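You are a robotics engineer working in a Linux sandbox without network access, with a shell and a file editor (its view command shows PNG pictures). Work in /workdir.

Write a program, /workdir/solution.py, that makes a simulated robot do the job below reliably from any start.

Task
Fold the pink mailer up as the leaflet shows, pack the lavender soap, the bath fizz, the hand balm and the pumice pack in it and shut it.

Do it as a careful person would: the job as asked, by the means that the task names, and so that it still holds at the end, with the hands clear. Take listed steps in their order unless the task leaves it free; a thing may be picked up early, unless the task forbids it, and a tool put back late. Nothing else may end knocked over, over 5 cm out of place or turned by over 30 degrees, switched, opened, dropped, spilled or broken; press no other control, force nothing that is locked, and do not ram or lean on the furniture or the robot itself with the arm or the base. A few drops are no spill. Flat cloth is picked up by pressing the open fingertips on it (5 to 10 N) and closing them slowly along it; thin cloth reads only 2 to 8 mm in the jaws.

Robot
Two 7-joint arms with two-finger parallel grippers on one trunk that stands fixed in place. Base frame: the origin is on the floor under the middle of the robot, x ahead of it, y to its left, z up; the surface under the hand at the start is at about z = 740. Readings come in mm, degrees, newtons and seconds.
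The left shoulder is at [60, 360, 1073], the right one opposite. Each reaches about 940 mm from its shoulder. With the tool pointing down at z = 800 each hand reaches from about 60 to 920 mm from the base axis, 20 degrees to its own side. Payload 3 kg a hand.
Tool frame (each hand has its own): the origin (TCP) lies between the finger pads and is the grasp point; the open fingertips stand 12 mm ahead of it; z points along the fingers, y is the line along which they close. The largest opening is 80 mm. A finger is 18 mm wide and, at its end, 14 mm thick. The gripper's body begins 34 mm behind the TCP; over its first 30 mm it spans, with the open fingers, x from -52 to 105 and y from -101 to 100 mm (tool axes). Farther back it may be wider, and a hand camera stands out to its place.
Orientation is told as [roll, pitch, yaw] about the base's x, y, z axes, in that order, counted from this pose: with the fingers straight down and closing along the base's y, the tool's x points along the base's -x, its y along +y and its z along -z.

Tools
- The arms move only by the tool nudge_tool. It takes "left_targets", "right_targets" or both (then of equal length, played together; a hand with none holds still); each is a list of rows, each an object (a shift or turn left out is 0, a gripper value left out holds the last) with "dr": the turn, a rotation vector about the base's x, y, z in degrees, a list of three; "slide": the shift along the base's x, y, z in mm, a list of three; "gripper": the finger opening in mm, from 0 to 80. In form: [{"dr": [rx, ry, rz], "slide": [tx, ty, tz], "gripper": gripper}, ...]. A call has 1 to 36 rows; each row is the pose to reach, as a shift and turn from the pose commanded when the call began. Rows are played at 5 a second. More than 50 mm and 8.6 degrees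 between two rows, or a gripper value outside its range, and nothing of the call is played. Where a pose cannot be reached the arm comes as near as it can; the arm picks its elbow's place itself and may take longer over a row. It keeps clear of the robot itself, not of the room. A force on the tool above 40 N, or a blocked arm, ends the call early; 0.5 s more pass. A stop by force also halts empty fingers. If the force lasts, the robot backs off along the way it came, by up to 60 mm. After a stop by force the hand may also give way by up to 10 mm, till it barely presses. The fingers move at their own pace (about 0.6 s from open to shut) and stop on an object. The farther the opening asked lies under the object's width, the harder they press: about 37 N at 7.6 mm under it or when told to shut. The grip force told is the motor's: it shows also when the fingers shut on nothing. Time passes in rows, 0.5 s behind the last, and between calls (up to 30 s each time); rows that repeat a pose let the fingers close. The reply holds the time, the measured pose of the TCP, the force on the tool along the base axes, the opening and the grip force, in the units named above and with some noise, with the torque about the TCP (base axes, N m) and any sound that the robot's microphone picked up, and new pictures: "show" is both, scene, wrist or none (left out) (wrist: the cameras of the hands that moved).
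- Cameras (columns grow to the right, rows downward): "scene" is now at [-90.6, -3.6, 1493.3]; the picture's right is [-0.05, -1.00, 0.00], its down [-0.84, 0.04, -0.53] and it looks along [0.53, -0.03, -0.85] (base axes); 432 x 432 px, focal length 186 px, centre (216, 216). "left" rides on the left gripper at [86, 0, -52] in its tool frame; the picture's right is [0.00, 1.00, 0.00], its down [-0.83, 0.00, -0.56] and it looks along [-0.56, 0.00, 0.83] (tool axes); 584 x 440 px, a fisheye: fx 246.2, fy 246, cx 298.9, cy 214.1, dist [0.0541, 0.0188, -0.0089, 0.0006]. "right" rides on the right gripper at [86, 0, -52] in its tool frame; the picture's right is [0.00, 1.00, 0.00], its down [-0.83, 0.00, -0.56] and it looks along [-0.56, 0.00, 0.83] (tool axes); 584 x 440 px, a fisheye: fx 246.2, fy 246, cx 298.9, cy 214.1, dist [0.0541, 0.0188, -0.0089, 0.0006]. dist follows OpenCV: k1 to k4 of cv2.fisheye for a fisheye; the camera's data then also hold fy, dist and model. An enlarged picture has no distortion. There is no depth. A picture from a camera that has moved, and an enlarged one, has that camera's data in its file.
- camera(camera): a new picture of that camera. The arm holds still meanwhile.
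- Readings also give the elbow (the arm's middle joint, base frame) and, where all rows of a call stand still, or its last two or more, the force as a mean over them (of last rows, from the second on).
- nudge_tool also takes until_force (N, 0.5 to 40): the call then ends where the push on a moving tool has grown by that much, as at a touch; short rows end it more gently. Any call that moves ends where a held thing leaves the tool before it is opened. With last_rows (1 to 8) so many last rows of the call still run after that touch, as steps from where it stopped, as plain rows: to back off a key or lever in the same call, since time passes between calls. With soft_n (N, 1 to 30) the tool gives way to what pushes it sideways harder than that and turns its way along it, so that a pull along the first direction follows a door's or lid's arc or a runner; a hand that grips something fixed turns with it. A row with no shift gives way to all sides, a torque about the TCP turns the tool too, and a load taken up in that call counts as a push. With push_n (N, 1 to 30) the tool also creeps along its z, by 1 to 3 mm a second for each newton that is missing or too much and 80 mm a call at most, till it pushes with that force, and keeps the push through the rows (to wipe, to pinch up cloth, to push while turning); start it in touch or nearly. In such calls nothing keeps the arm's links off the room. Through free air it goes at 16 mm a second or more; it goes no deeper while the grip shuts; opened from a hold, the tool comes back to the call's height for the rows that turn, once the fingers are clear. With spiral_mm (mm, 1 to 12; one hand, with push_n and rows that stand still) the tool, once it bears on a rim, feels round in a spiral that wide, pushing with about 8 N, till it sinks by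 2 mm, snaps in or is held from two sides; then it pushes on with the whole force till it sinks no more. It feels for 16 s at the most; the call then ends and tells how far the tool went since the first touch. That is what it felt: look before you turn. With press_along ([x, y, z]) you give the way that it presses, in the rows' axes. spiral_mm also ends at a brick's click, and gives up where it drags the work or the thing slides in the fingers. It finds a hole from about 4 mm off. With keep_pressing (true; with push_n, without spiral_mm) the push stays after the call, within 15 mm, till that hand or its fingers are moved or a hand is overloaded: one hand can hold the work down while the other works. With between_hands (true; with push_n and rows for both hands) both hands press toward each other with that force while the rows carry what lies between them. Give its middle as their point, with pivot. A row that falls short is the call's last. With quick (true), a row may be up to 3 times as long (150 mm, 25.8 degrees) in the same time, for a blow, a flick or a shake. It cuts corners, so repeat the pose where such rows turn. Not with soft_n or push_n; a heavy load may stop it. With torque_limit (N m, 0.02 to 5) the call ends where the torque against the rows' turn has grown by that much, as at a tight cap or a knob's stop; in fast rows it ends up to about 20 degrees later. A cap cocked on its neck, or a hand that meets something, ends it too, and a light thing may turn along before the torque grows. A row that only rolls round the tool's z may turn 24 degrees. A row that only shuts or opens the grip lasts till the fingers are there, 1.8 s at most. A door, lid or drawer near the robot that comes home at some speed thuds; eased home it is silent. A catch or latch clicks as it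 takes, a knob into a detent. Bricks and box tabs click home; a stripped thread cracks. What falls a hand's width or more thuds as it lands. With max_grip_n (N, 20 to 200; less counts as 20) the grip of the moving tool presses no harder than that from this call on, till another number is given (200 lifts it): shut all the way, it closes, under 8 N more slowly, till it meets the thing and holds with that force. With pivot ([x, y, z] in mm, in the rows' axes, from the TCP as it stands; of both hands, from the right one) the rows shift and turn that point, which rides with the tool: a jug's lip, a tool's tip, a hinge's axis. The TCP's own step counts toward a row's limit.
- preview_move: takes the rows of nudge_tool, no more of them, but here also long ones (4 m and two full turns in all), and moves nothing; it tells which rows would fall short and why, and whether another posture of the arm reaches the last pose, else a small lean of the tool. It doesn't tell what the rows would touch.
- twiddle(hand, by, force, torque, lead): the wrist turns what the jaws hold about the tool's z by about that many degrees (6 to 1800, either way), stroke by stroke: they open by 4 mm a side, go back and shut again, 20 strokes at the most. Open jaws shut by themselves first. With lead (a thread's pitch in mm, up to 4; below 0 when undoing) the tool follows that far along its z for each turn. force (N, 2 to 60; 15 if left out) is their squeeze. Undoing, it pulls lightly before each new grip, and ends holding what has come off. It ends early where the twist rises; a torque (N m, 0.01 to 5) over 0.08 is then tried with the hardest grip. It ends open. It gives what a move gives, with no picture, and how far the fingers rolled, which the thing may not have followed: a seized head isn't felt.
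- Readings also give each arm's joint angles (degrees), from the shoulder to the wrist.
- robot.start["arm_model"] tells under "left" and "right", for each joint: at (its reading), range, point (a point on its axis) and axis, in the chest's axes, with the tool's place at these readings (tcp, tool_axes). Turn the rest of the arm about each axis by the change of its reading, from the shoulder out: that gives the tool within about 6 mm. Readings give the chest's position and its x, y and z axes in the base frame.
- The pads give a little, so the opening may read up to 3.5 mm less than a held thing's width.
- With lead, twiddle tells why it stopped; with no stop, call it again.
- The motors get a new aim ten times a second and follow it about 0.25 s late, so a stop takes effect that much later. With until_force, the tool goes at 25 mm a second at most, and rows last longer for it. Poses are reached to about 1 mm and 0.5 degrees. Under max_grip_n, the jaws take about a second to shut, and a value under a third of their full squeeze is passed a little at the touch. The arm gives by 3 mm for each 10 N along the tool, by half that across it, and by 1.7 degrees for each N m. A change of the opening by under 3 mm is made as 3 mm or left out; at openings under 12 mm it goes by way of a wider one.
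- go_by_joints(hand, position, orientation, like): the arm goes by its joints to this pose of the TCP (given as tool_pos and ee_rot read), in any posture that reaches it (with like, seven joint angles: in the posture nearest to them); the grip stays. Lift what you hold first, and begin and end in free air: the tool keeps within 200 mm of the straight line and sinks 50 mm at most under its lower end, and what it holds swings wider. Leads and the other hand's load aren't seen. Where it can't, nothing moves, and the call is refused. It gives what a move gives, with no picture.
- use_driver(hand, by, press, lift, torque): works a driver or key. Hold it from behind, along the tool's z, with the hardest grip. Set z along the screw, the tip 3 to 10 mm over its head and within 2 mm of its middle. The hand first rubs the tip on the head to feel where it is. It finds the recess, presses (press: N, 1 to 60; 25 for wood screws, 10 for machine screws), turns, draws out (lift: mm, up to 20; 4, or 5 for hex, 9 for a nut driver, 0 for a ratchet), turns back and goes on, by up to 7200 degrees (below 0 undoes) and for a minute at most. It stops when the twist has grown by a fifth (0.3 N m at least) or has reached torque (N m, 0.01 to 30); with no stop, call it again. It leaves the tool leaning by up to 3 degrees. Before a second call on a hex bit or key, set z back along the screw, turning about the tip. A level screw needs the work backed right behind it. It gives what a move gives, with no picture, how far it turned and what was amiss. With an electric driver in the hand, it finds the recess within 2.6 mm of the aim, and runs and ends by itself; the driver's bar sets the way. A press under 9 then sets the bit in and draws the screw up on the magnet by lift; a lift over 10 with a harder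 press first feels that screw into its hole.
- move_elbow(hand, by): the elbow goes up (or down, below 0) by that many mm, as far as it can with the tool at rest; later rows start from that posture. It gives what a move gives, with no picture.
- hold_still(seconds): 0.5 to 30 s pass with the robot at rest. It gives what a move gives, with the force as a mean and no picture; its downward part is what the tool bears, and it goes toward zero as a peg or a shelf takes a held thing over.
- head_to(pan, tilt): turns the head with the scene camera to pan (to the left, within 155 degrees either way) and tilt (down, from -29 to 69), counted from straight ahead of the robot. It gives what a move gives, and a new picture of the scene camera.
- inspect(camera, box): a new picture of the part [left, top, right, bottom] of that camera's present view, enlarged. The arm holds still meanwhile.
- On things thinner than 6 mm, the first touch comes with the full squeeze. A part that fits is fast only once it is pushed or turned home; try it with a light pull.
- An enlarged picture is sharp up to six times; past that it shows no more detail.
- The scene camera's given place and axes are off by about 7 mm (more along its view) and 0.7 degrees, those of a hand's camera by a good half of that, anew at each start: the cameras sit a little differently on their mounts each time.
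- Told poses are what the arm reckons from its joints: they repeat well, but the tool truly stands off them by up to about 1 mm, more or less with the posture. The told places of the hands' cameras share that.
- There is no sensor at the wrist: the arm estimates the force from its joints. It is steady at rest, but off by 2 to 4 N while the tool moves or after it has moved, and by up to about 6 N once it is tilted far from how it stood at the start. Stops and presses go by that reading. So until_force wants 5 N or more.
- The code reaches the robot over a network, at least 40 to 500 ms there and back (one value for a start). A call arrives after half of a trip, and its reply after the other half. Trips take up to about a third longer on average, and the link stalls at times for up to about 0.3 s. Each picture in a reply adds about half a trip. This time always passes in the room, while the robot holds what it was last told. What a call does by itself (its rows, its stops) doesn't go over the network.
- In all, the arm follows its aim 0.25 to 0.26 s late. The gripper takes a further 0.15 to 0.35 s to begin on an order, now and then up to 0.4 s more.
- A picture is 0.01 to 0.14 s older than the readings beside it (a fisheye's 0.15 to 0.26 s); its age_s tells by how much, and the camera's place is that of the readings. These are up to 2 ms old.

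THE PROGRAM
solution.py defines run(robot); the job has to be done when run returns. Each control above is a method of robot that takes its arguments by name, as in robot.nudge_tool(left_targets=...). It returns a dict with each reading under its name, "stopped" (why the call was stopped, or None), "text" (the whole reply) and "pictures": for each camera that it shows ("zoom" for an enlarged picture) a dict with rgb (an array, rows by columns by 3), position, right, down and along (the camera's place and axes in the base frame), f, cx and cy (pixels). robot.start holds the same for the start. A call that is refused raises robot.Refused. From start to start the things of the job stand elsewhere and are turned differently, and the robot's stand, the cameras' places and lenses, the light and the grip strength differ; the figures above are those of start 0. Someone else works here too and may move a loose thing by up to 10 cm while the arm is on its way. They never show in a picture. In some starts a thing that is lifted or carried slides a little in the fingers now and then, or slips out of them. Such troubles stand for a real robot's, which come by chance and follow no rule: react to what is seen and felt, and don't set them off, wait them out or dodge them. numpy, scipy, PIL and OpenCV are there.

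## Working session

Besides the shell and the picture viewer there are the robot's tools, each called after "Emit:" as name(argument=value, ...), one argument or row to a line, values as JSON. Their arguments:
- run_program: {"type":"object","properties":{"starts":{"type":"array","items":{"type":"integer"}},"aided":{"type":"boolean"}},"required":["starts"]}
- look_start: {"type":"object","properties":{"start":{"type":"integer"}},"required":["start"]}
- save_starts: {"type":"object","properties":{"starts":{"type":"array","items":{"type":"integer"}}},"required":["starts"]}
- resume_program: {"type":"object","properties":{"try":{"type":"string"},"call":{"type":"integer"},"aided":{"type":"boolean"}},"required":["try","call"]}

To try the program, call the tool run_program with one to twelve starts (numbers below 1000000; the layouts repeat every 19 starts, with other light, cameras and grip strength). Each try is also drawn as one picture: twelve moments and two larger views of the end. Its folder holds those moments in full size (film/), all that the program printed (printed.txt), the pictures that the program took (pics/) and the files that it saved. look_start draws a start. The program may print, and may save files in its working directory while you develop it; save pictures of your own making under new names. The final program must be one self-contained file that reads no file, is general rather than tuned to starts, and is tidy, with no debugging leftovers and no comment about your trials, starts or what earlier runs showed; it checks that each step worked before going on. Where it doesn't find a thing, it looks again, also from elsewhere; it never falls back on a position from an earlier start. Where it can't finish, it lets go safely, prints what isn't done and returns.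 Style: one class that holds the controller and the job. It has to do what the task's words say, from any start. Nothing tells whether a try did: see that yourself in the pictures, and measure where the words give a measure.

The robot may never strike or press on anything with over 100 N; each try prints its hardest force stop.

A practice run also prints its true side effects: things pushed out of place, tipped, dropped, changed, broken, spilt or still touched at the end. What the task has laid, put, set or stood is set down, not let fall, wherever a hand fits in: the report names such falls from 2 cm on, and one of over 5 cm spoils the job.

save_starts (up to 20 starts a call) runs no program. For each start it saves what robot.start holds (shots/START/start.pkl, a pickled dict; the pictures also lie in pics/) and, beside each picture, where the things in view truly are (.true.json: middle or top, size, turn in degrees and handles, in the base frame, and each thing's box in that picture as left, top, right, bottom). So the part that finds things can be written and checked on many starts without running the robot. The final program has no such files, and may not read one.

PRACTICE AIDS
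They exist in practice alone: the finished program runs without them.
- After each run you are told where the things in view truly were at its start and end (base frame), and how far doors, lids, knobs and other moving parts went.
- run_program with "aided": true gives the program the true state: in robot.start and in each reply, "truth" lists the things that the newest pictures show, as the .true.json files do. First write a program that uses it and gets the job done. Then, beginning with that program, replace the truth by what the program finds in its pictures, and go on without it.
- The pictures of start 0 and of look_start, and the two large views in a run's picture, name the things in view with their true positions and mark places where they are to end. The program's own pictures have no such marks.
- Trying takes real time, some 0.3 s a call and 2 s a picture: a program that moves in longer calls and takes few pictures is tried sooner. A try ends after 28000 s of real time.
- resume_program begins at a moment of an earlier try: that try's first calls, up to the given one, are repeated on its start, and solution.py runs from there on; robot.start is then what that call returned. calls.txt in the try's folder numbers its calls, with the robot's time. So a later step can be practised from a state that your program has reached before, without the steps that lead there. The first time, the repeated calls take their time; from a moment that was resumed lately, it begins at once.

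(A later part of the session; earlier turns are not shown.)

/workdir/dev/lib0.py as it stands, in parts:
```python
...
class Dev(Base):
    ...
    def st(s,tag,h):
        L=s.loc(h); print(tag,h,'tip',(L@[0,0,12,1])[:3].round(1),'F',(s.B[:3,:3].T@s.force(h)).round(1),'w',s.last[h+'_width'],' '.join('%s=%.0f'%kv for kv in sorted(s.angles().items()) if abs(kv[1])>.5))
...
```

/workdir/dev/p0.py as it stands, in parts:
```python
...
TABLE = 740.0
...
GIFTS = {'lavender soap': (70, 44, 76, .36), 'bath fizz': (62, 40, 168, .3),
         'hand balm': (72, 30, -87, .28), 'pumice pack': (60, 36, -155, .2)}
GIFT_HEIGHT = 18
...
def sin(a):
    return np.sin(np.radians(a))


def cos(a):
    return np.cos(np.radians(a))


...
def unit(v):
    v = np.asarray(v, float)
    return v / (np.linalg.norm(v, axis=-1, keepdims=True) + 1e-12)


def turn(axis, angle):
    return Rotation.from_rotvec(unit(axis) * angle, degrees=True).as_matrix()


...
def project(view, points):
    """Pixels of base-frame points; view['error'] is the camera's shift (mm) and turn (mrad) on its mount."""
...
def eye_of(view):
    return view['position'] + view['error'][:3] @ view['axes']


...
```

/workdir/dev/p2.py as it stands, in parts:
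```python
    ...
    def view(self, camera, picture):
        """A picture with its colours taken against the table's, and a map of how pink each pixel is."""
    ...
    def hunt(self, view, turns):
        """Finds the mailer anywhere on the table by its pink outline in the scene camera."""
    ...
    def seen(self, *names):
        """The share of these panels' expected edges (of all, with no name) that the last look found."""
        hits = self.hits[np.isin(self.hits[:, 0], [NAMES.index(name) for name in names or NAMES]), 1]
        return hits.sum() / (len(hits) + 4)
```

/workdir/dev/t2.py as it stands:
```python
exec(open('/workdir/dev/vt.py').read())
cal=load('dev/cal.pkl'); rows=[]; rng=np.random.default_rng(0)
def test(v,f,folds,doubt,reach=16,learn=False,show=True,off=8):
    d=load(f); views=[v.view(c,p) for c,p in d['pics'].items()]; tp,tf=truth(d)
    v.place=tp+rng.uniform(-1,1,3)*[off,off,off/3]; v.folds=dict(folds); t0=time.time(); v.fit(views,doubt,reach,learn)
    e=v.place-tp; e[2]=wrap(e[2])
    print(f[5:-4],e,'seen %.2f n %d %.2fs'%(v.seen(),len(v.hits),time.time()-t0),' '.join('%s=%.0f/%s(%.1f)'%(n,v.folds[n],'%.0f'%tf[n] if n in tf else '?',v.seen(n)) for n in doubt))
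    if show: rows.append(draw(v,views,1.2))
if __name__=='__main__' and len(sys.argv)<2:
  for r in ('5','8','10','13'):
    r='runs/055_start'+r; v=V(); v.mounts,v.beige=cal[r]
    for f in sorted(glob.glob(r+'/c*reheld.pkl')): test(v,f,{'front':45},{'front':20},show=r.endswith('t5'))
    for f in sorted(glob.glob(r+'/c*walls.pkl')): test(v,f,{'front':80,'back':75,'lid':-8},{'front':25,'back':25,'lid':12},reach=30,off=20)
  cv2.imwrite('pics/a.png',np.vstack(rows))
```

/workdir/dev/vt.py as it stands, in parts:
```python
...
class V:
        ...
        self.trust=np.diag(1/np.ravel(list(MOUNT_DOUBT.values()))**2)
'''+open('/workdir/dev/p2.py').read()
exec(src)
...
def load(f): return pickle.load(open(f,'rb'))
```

```bash
cd /workdir; cat > dev/p3.py <<'E'

    def spot(self, view, name):
        """A gift's x, y and yaw as this view shows it lying on the table, or None."""
        length, width, hue, strength = GIFTS[name]
        along, across = np.moveaxis(view['colour'][..., :2] @ turn((0, 0, 1), hue)[:2, :2], -1, 0)
        mask = ((along > strength) & (np.abs(across) < .4 * along)).astype(np.uint8)
        mask = cv2.morphologyEx(cv2.morphologyEx(mask, cv2.MORPH_CLOSE, np.ones((3, 3))), cv2.MORPH_OPEN, np.ones((2, 2)))
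        found = []
        for blob in sorted(cv2.findContours(mask, cv2.RETR_EXTERNAL, cv2.CHAIN_APPROX_NONE)[0], key=len)[-4:]:
            pixels = blob[:, 0].astype(float)
            whole = (pixels > 1).all() and (pixels < np.array(mask.shape[::-1]) - 2).all()
            rays = rays_of(view, pixels)
            if not whole or len(blob) < 20 or rays[:, 2].max() > -.15:
                continue
            eye = eye_of(view)
            foot, top = (cv2.convexHull((eye + rays * (z - eye[2]) / rays[:, 2:])[:, :2].astype(np.float32))
                         for z in (TABLE, TABLE + GIFT_HEIGHT))
            area, both = cv2.intersectConvexConvex(foot, top)
            if area > .5 * length * width:
                (x, y), (a, b), yaw = cv2.minAreaRect(both)
                misfit = max(abs(max(a, b) - length), abs(min(a, b) - width))
                found.append((misfit, x, y, yaw + 90 * (a < b)))
        return np.array(min(found)) if found else None
E
cat >> dev/p0.py <<'E'


def rays_of(view, pixels):
    """The inverse of project: the direction that each pixel looks in."""
    xy = (pixels + .5 - (view['cx'], view['cy'])) / (view['f'], view.get('fy', view['f']))
    radius = np.linalg.norm(xy, axis=1, keepdims=True)
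    angle = np.arctan(radius)
    if view.get('model') == 'fisheye':
        angles = np.linspace(0, 1.6, 161)
        angle = np.interp(radius, angles * np.polyval([*view['dist'][::-1], 1], angles ** 2), angles)
    rays = np.c_[unit(xy) * np.sin(angle), np.cos(angle)]
    return (rays - np.cross(view['error'][3:6] / 1000, rays)) @ view['axes']
E
sed -i "s#open('/workdir/dev/p2.py').read()#open('/workdir/dev/p2.py').read()+open('/workdir/dev/p3.py').read()#" dev/vt.py
cat > dev/t4.py <<'E'
exec(open('/workdir/dev/vt.py').read())
cal=load('dev/cal.pkl')
for r in sorted(glob.glob('runs/055_*')):
    v=V(); print(r); v.mounts,v.beige=cal[r]
    for f in sorted(glob.glob(r+'/c*.pkl')):
        d=load(f)
        if d['tag'] not in('start','startl','startr','item','parked'): continue
        for c,p in d['pics'].items():
            w=v.view(c,p); out=[]
            for n in GIFTS:
                g=v.spot(w,n); t=d['truth'].get(n)
                if t is None:
                    if g is not None: out.append('%s ?%s'%(n[:4],g))
                    continue
                uv=project(w,np.array(t['centre'])); inside=(uv>15).all() and (uv<np.array(p['rgb'].shape[1::-1])-15).all()
                if g is None:
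                    if inside: out.append(n[:4]+' MISS')
                else: out.append('%s m%.0f %+.0f %+.0f %+.0f'%(n[:4],g[0],g[1]-t['centre'][0],g[2]-t['centre'][1],(g[3]-t['yaw']+90)%180-90))
            print('  %-7s%-6s'%(d['tag'],c),' | '.join(out))
E
python3 dev/t4.py
```

```text
runs/055_start0
  start  scene  lave MISS | bath m3 -0 -0 +1
  start  left   lave m4 +4 +4 +1 | bath m5 +7 +2 +1 | hand m7 +6 -1 -1 | pumi m8 +2 +1 +2
  start  right  lave m9 +5 +11 +1 | bath m6 +7 +9 +0 | hand m1 +5 +2 +0 | pumi m1 +3 +1 -0
  startl scene  lave m3 -1 +1 +0 | bath m3 +0 +0 +1
  startr scene  hand m1 -0 -4 -0 | pumi m1 -0 -3 -0
  item   scene  bath m3 -0 +0 +1
  item   left   lave MISS | bath m1 +0 +1 +0
  item   scene  
  item   right  lave MISS | bath MISS | hand m2 +1 +1 -0 | pumi m3 -3 +1 -0
  parked scene  
  parked left   lave MISS | bath m1 +1 +2 +0
  parked right  hand MISS | pumi m1 +1 -0 -0
runs/055_start1
  start  scene  hand m1 -1 -3 -0 | pumi MISS
  start  left   lave m0 +2 +3 -0 | bath m4 +6 +3 -0 | hand m3 +4 +1 -0 | pumi m12 +4 -2 -1
  start  right  bath m8 +6 +14 -2 | hand m1 +3 +3 +0 | pumi m1 +3 +2 +0
  startl scene  lave m3 +1 +1 -1 | bath m3 +1 +1 +0
  startr scene  hand m1 -0 -3 -1 | pumi m1 +1 -1 +0
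  item   scene  hand MISS
  item   right  hand m2 +2 +1 -0 | pumi m2 +1 -0 -0
  parked scene  
  parked left   lave m2 +3 +2 +0 | bath m3 +6 +1 -0
  parked right  hand MISS | pumi m1 +2 +1 -0
runs/055_start10
  start  scene  lave m4 -1 -1 -0 | pumi m4 -1 -4 -0
  start  left   lave m2 +1 +0 +1 | bath m2 +2 +2 +0 | pumi m8 +4 -1 +2
  start  right  lave m8 +1 +10 +4 | hand m1 +2 -1 +0 | pumi m2 +2 +1 -0
  startl scene  bath m1 -1 +1 +0
  startr scene  hand m1 -1 -3 +1 | pumi m1 -2 -2 -0
  item   scene  pumi MISS
  item   left   lave MISS | bath m1 +0 -1 +1 | hand MISS | pumi MISS
  parked scene  
  parked left   lave MISS | bath m1 +1 +2 +0
  parked right  pumi m1 +0 +0 -0
runs/055_start13
  start  scene  hand m1 -2 -4 -1
  start  left   lave m3 +2 +1 +0 | bath m4 +4 +0 +1 | hand m7 +5 -6 +1 | pumi MISS
  start  right  lave m6 +1 +8 +0 | bath m9 +3 +12 -1 | hand m1 +2 +1 +1 | pumi m3 +3 -1 -1
  startl scene  lave m2 -2 -1 -0 | bath m3 -1 -1 -0
  startr scene  hand m1 -2 -4 +0 | pumi m4 -1 -5 -1
  item   scene  
  item   right  bath MISS | hand m2 +0 +0 +1 | pumi m1 +0 -2 +1
  parked scene  
  parked left   lave m2 +1 +0 +0 | bath m13 +7 +4 +1
  parked right  hand MISS | pumi m1 +0 -1 +0
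runs/055_start18
  start  scene  bath m2 -5 +3 +0 | hand m1 -2 +1 +1
  start  left   lave m1 -2 +6 -0 | bath m1 -1 +5 -0 | hand m2 +1 +6 -0 | pumi m13 -0 +2 +1
  start  right  hand m0 +1 +5 +1 | pumi m2 +1 +4 +1
  startl scene  bath m2 -4 +4 +0
  startr scene  hand m1 -1 +1 +1 | pumi m2 -3 -1 +0
  item   scene  
  item   left   lave m1 -5 +7 -0 | bath m1 -3 +3 +0
  item   scene  
  item   right  hand m2 +2 +4 +0 | pumi m1 +2 +1 +0
  parked scene  
  parked left   lave MISS | bath m1 -2 +4 -0
  parked right  hand m13 +7 +3 +0 | pumi m1 +1 +4 -0
runs/055_start2
  start  scene  lave m1 -1 -2 -1 | pumi m3 +1 -4 +0
  start  left   lave m3 +3 +0 -0 | bath m1 +3 +1 +0 | pumi m9 +6 -3 +3
  start  right  lave m5 +2 +8 -0 | hand m2 +4 +1 +0 | pumi m1 +5 +2 +0
  startl scene  lave m1 -0 -2 -1 | bath m1 -0 -1 -0
  startr scene  hand m1 +1 -4 +0 | pumi m1 +1 -3 +0
  item   scene  
  item   left   lave m2 -2 +2 -0 | bath m1 -1 +0 -0
  item   scene  
  item   right  lave MISS | bath MISS | hand m2 +2 +1 +0 | pumi m1 +4 +6 +2
  parked scene  
  parked left   lave MISS | bath m1 +2 +1 -0
  parked right  hand m23 +14 -1 +1 | pumi m1 +3 -2 -0
runs/055_start5
  start  scene  lave m3 -1 -1 -0 | pumi m1 -2 -2 -1
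  start  left   lave m4 +3 +0 +0 | bath m1 +3 +2 +1 | hand m5 +4 +2 +3 | pumi m3 +1 -0 +0
  start  right  lave m6 +2 +10 +0 | hand m1 +2 +0 +0 | pumi m1 +1 +3 -0
  startl scene  lave m2 -1 -0 -0 | bath m2 -0 -0 +0
  startr scene  hand m1 -1 -3 -0 | pumi m1 -1 -2 -1
  item   scene  pumi m1 -2 -2 -1
  item   left   bath m1 +2 -3 +0 | hand MISS | pumi MISS
  item   scene  pumi m1 -1 -2 -1
  item   right  hand m2 +1 -1 +0
  parked scene  
  parked left   lave MISS | bath m1 +2 +1 -0
  parked right  hand MISS | pumi m1 +1 -0 -0
runs/055_start8
  start  scene  lave m2 -1 -0 +1 | bath m2 -1 -1 +0
  start  left   lave m1 +0 +1 -0 | bath m2 +2 +2 +0 | hand m6 +5 -3 +1
  start  right  bath m4 +4 +9 +2 | hand m1 +4 +0 -0 | pumi m2 +3 -0 +1
  startl scene  lave m1 -1 -0 +0 | bath m2 -1 -1 +1
  startr scene  hand m1 -0 -4 -1 | pumi m2 +0 -4 +0
  item   scene  
  item   left   bath m1 +2 +1 +1 | hand MISS | pumi MISS
  item   scene  
  item   right  hand m2 +2 +0 +0
  parked scene  
  parked left   lave MISS | bath m1 +2 +1 +1
  parked right  hand MISS | pumi MISS
```

```bash
cd /workdir; python3 - <<'E'
import pickle,cv2,numpy as np
ims=[]
for f,c in (('runs/055_start8/c06_parked.pkl','left'),('runs/055_start8/c06_parked.pkl','right'),('runs/055_start8/c04_item.pkl','left'),('runs/060_start11/c04_packed.pkl','scene')):
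    p=pickle.load(open(f,'rb'))['pics'][c]['rgb']; print(p.shape); ims.append(cv2.resize(p,(584,440))[...,::-1])
cv2.imwrite('pics/a.png',np.vstack([np.hstack(ims[:2]),np.hstack(ims[2:])]))
E
```

```text
(440, 584, 3)
(440, 584, 3)
(440, 584, 3)
(432, 432, 3)
```

View /workdir/pics/a.png

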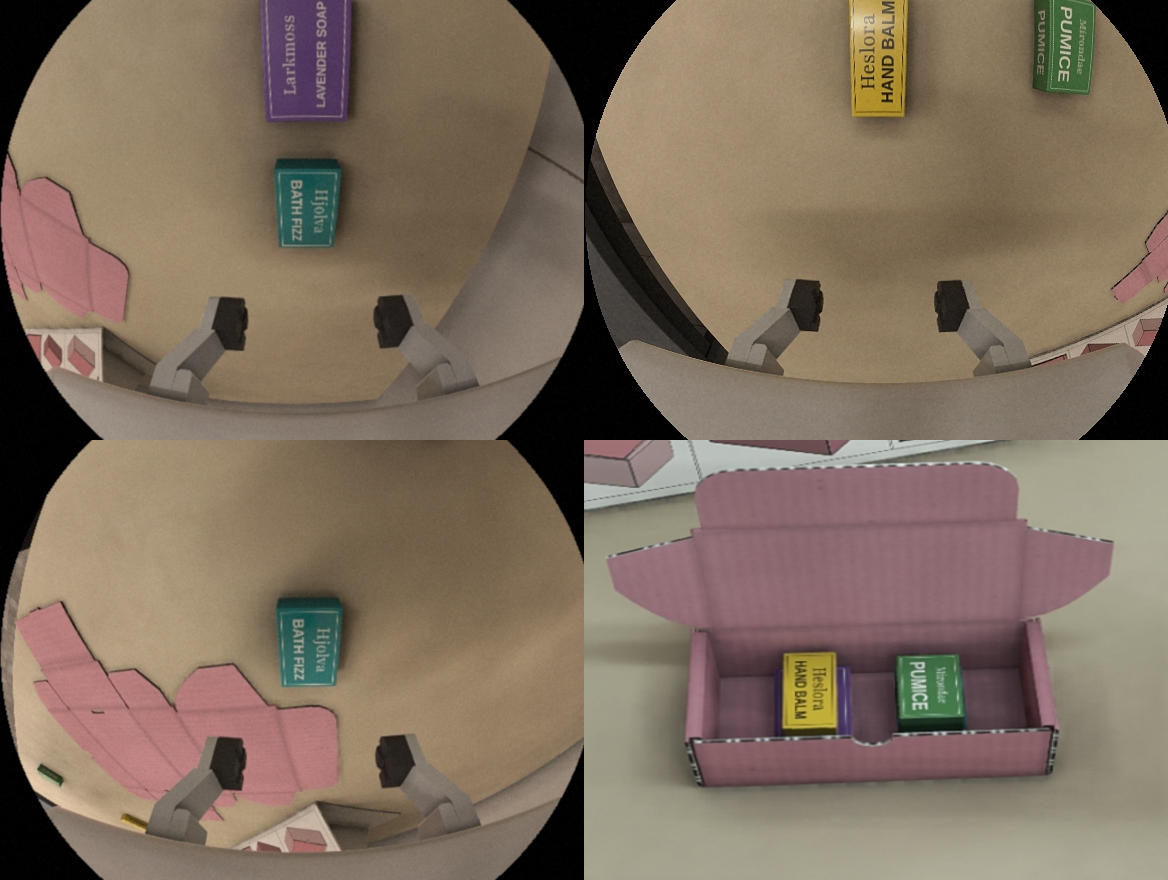

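```bash
cd /workdir; cat > dev/t5.py <<'E'
import sys; sys.argv.append('x')
exec(open('/workdir/dev/t2.py').read())
v=V(); st=load('shots/11/start.pkl'); views=[v.view(c,p) for c,p in st['pictures'].items()]; v.hunt(views[0],np.arange(0,360,4)); v.fit(views,{},16,True); print(v.place,v.seen(),*v.mounts.values())
def side(s): return {'front ear'+s:90,'back ear'+s:90,'outer'+s:90,'top'+s:90,'inner'+s:89}
W={'front':89,'back':90.5,'lid':-2}
A={**W,**side('+')}; T={**A,**side('-')}
test(v,'runs/054_start11/c01_side_1.pkl',A,{'front':4,'lid':8,'outer+':30},show=False)
test(v,'runs/054_start11/c02_took.pkl',A,{'front':4,'lid':8},show=False)
test(v,'runs/054_start11/c03_ears.pkl',{**A,'front ear-':85,'back ear-':80},{'front ear-':40,'back ear-':40,'wing-':20})
test(v,'runs/054_start11/c04_latched.pkl',T,{'outer-':30,'inner-':30},show=False)
test(v,'runs/054_start11/c05_tray.pkl',T,{'lid':8},show=False)
test(v,'runs/060_start11/c01_tray.pkl',T,{'lid':8},show=False)
test(v,'runs/060_start11/c04_packed.pkl',T,{'lid':8},show=False)
Fl={**T,'wing+':100,'wing-':100,'tuck':55}
test(v,'runs/060_start11/c05_flaps.pkl',Fl,{'lid':8,'tuck':25,'wing+':40,'wing-':40})
test(v,'runs/060_start11/c07_end.pkl',{**Fl,'lid':90,'tuck':90},{'lid':45})
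test(v,'runs/060_start11/c08_end.pkl',{**Fl,'lid':90,'tuck':90},{'lid':45},show=False)
for f in glob.glob('runs/05[89]*/c*end.pkl'): test(v,f,{**Fl,'lid':70,'tuck':70},{'lid':30,'tuck':30},show=False)
w=max(r.shape[1] for r in rows); cv2.imwrite('pics/a.png',np.vstack([cv2.copyMakeBorder(r,0,0,0,w-r.shape[1],0) for r in rows]))
E
python3 dev/t5.py
```

```text
[481.6  -4.  271.8] 0.904320987654321 [ 2.5 -2.1 -1.4  1.8 -5.   0.8  0.2] [ 2.5  1.4  2.5  0.8 -2.2 -2.8  0.2] [-1.4 -0.6 -7.3 -4.3 -3.5  0.6  0.1]
054_start11/c01_side_1 [ 0.6  0.5 -0.1] seen 0.65 n 545 0.25s front=88/88(0.9) lid=-1/-2(0.2) outer+=89/90(0.0)
054_start11/c02_took [ 1.   0.9 -0.4] seen 0.41 n 444 0.12s front=86/88(0.5) lid=0/-2(0.2)
054_start11/c03_ears [ 0.5  0.8 -0.1] seen 0.45 n 362 0.40s front ear-=101/?(0.1) back ear-=85/83(0.2) wing-=-3/-1(0.1)
054_start11/c04_latched [ 0.9  0.5 -0.5] seen 0.38 n 423 0.31s outer-=89/90(0.0) inner-=74/89(0.1)
054_start11/c05_tray [ 0.4  0.1 -0.1] seen 0.79 n 475 0.12s lid=-3/?(0.3)
060_start11/c01_tray [ 0.3  0.7 -0.2] seen 0.93 n 166 0.04s lid=-3/?(0.2)
060_start11/c04_packed [ 0.5  0.5 -0.2] seen 0.92 n 166 0.04s lid=-3/-3(0.2)
060_start11/c05_flaps [0.7 1.  0. ] seen 0.66 n 558 0.47s lid=-3/-3(0.6) tuck=64/56(0.4) wing+=105/104(0.7) wing-=98/99(0.6)
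060_start11/c07_end [-0.1  0.5  0.2] seen 0.81 n 402 0.28s lid=83/92(0.8)
060_start11/c08_end [-0.3  0.6  0.2] seen 0.82 n 402 0.29s lid=83/92(0.8)
059_start11/c03_end [0.4 0.5 0.1] seen 0.77 n 391 0.34s lid=77/?(0.7) tuck=89/?(0.8)
059_start11/c02_end [0.3 0.4 0.1] seen 0.76 n 394 0.33s lid=77/?(0.7) tuck=89/?(0.8)
058_start11/c06_end [-0.   0.2  0.1] seen 0.79 n 417 0.34s lid=53/52(0.9) tuck=46/46(0.7)
058_start11/c05_end [0.  0.7 0.2] seen 0.78 n 417 0.33s lid=53/?(0.9) tuck=46/46(0.7)
```

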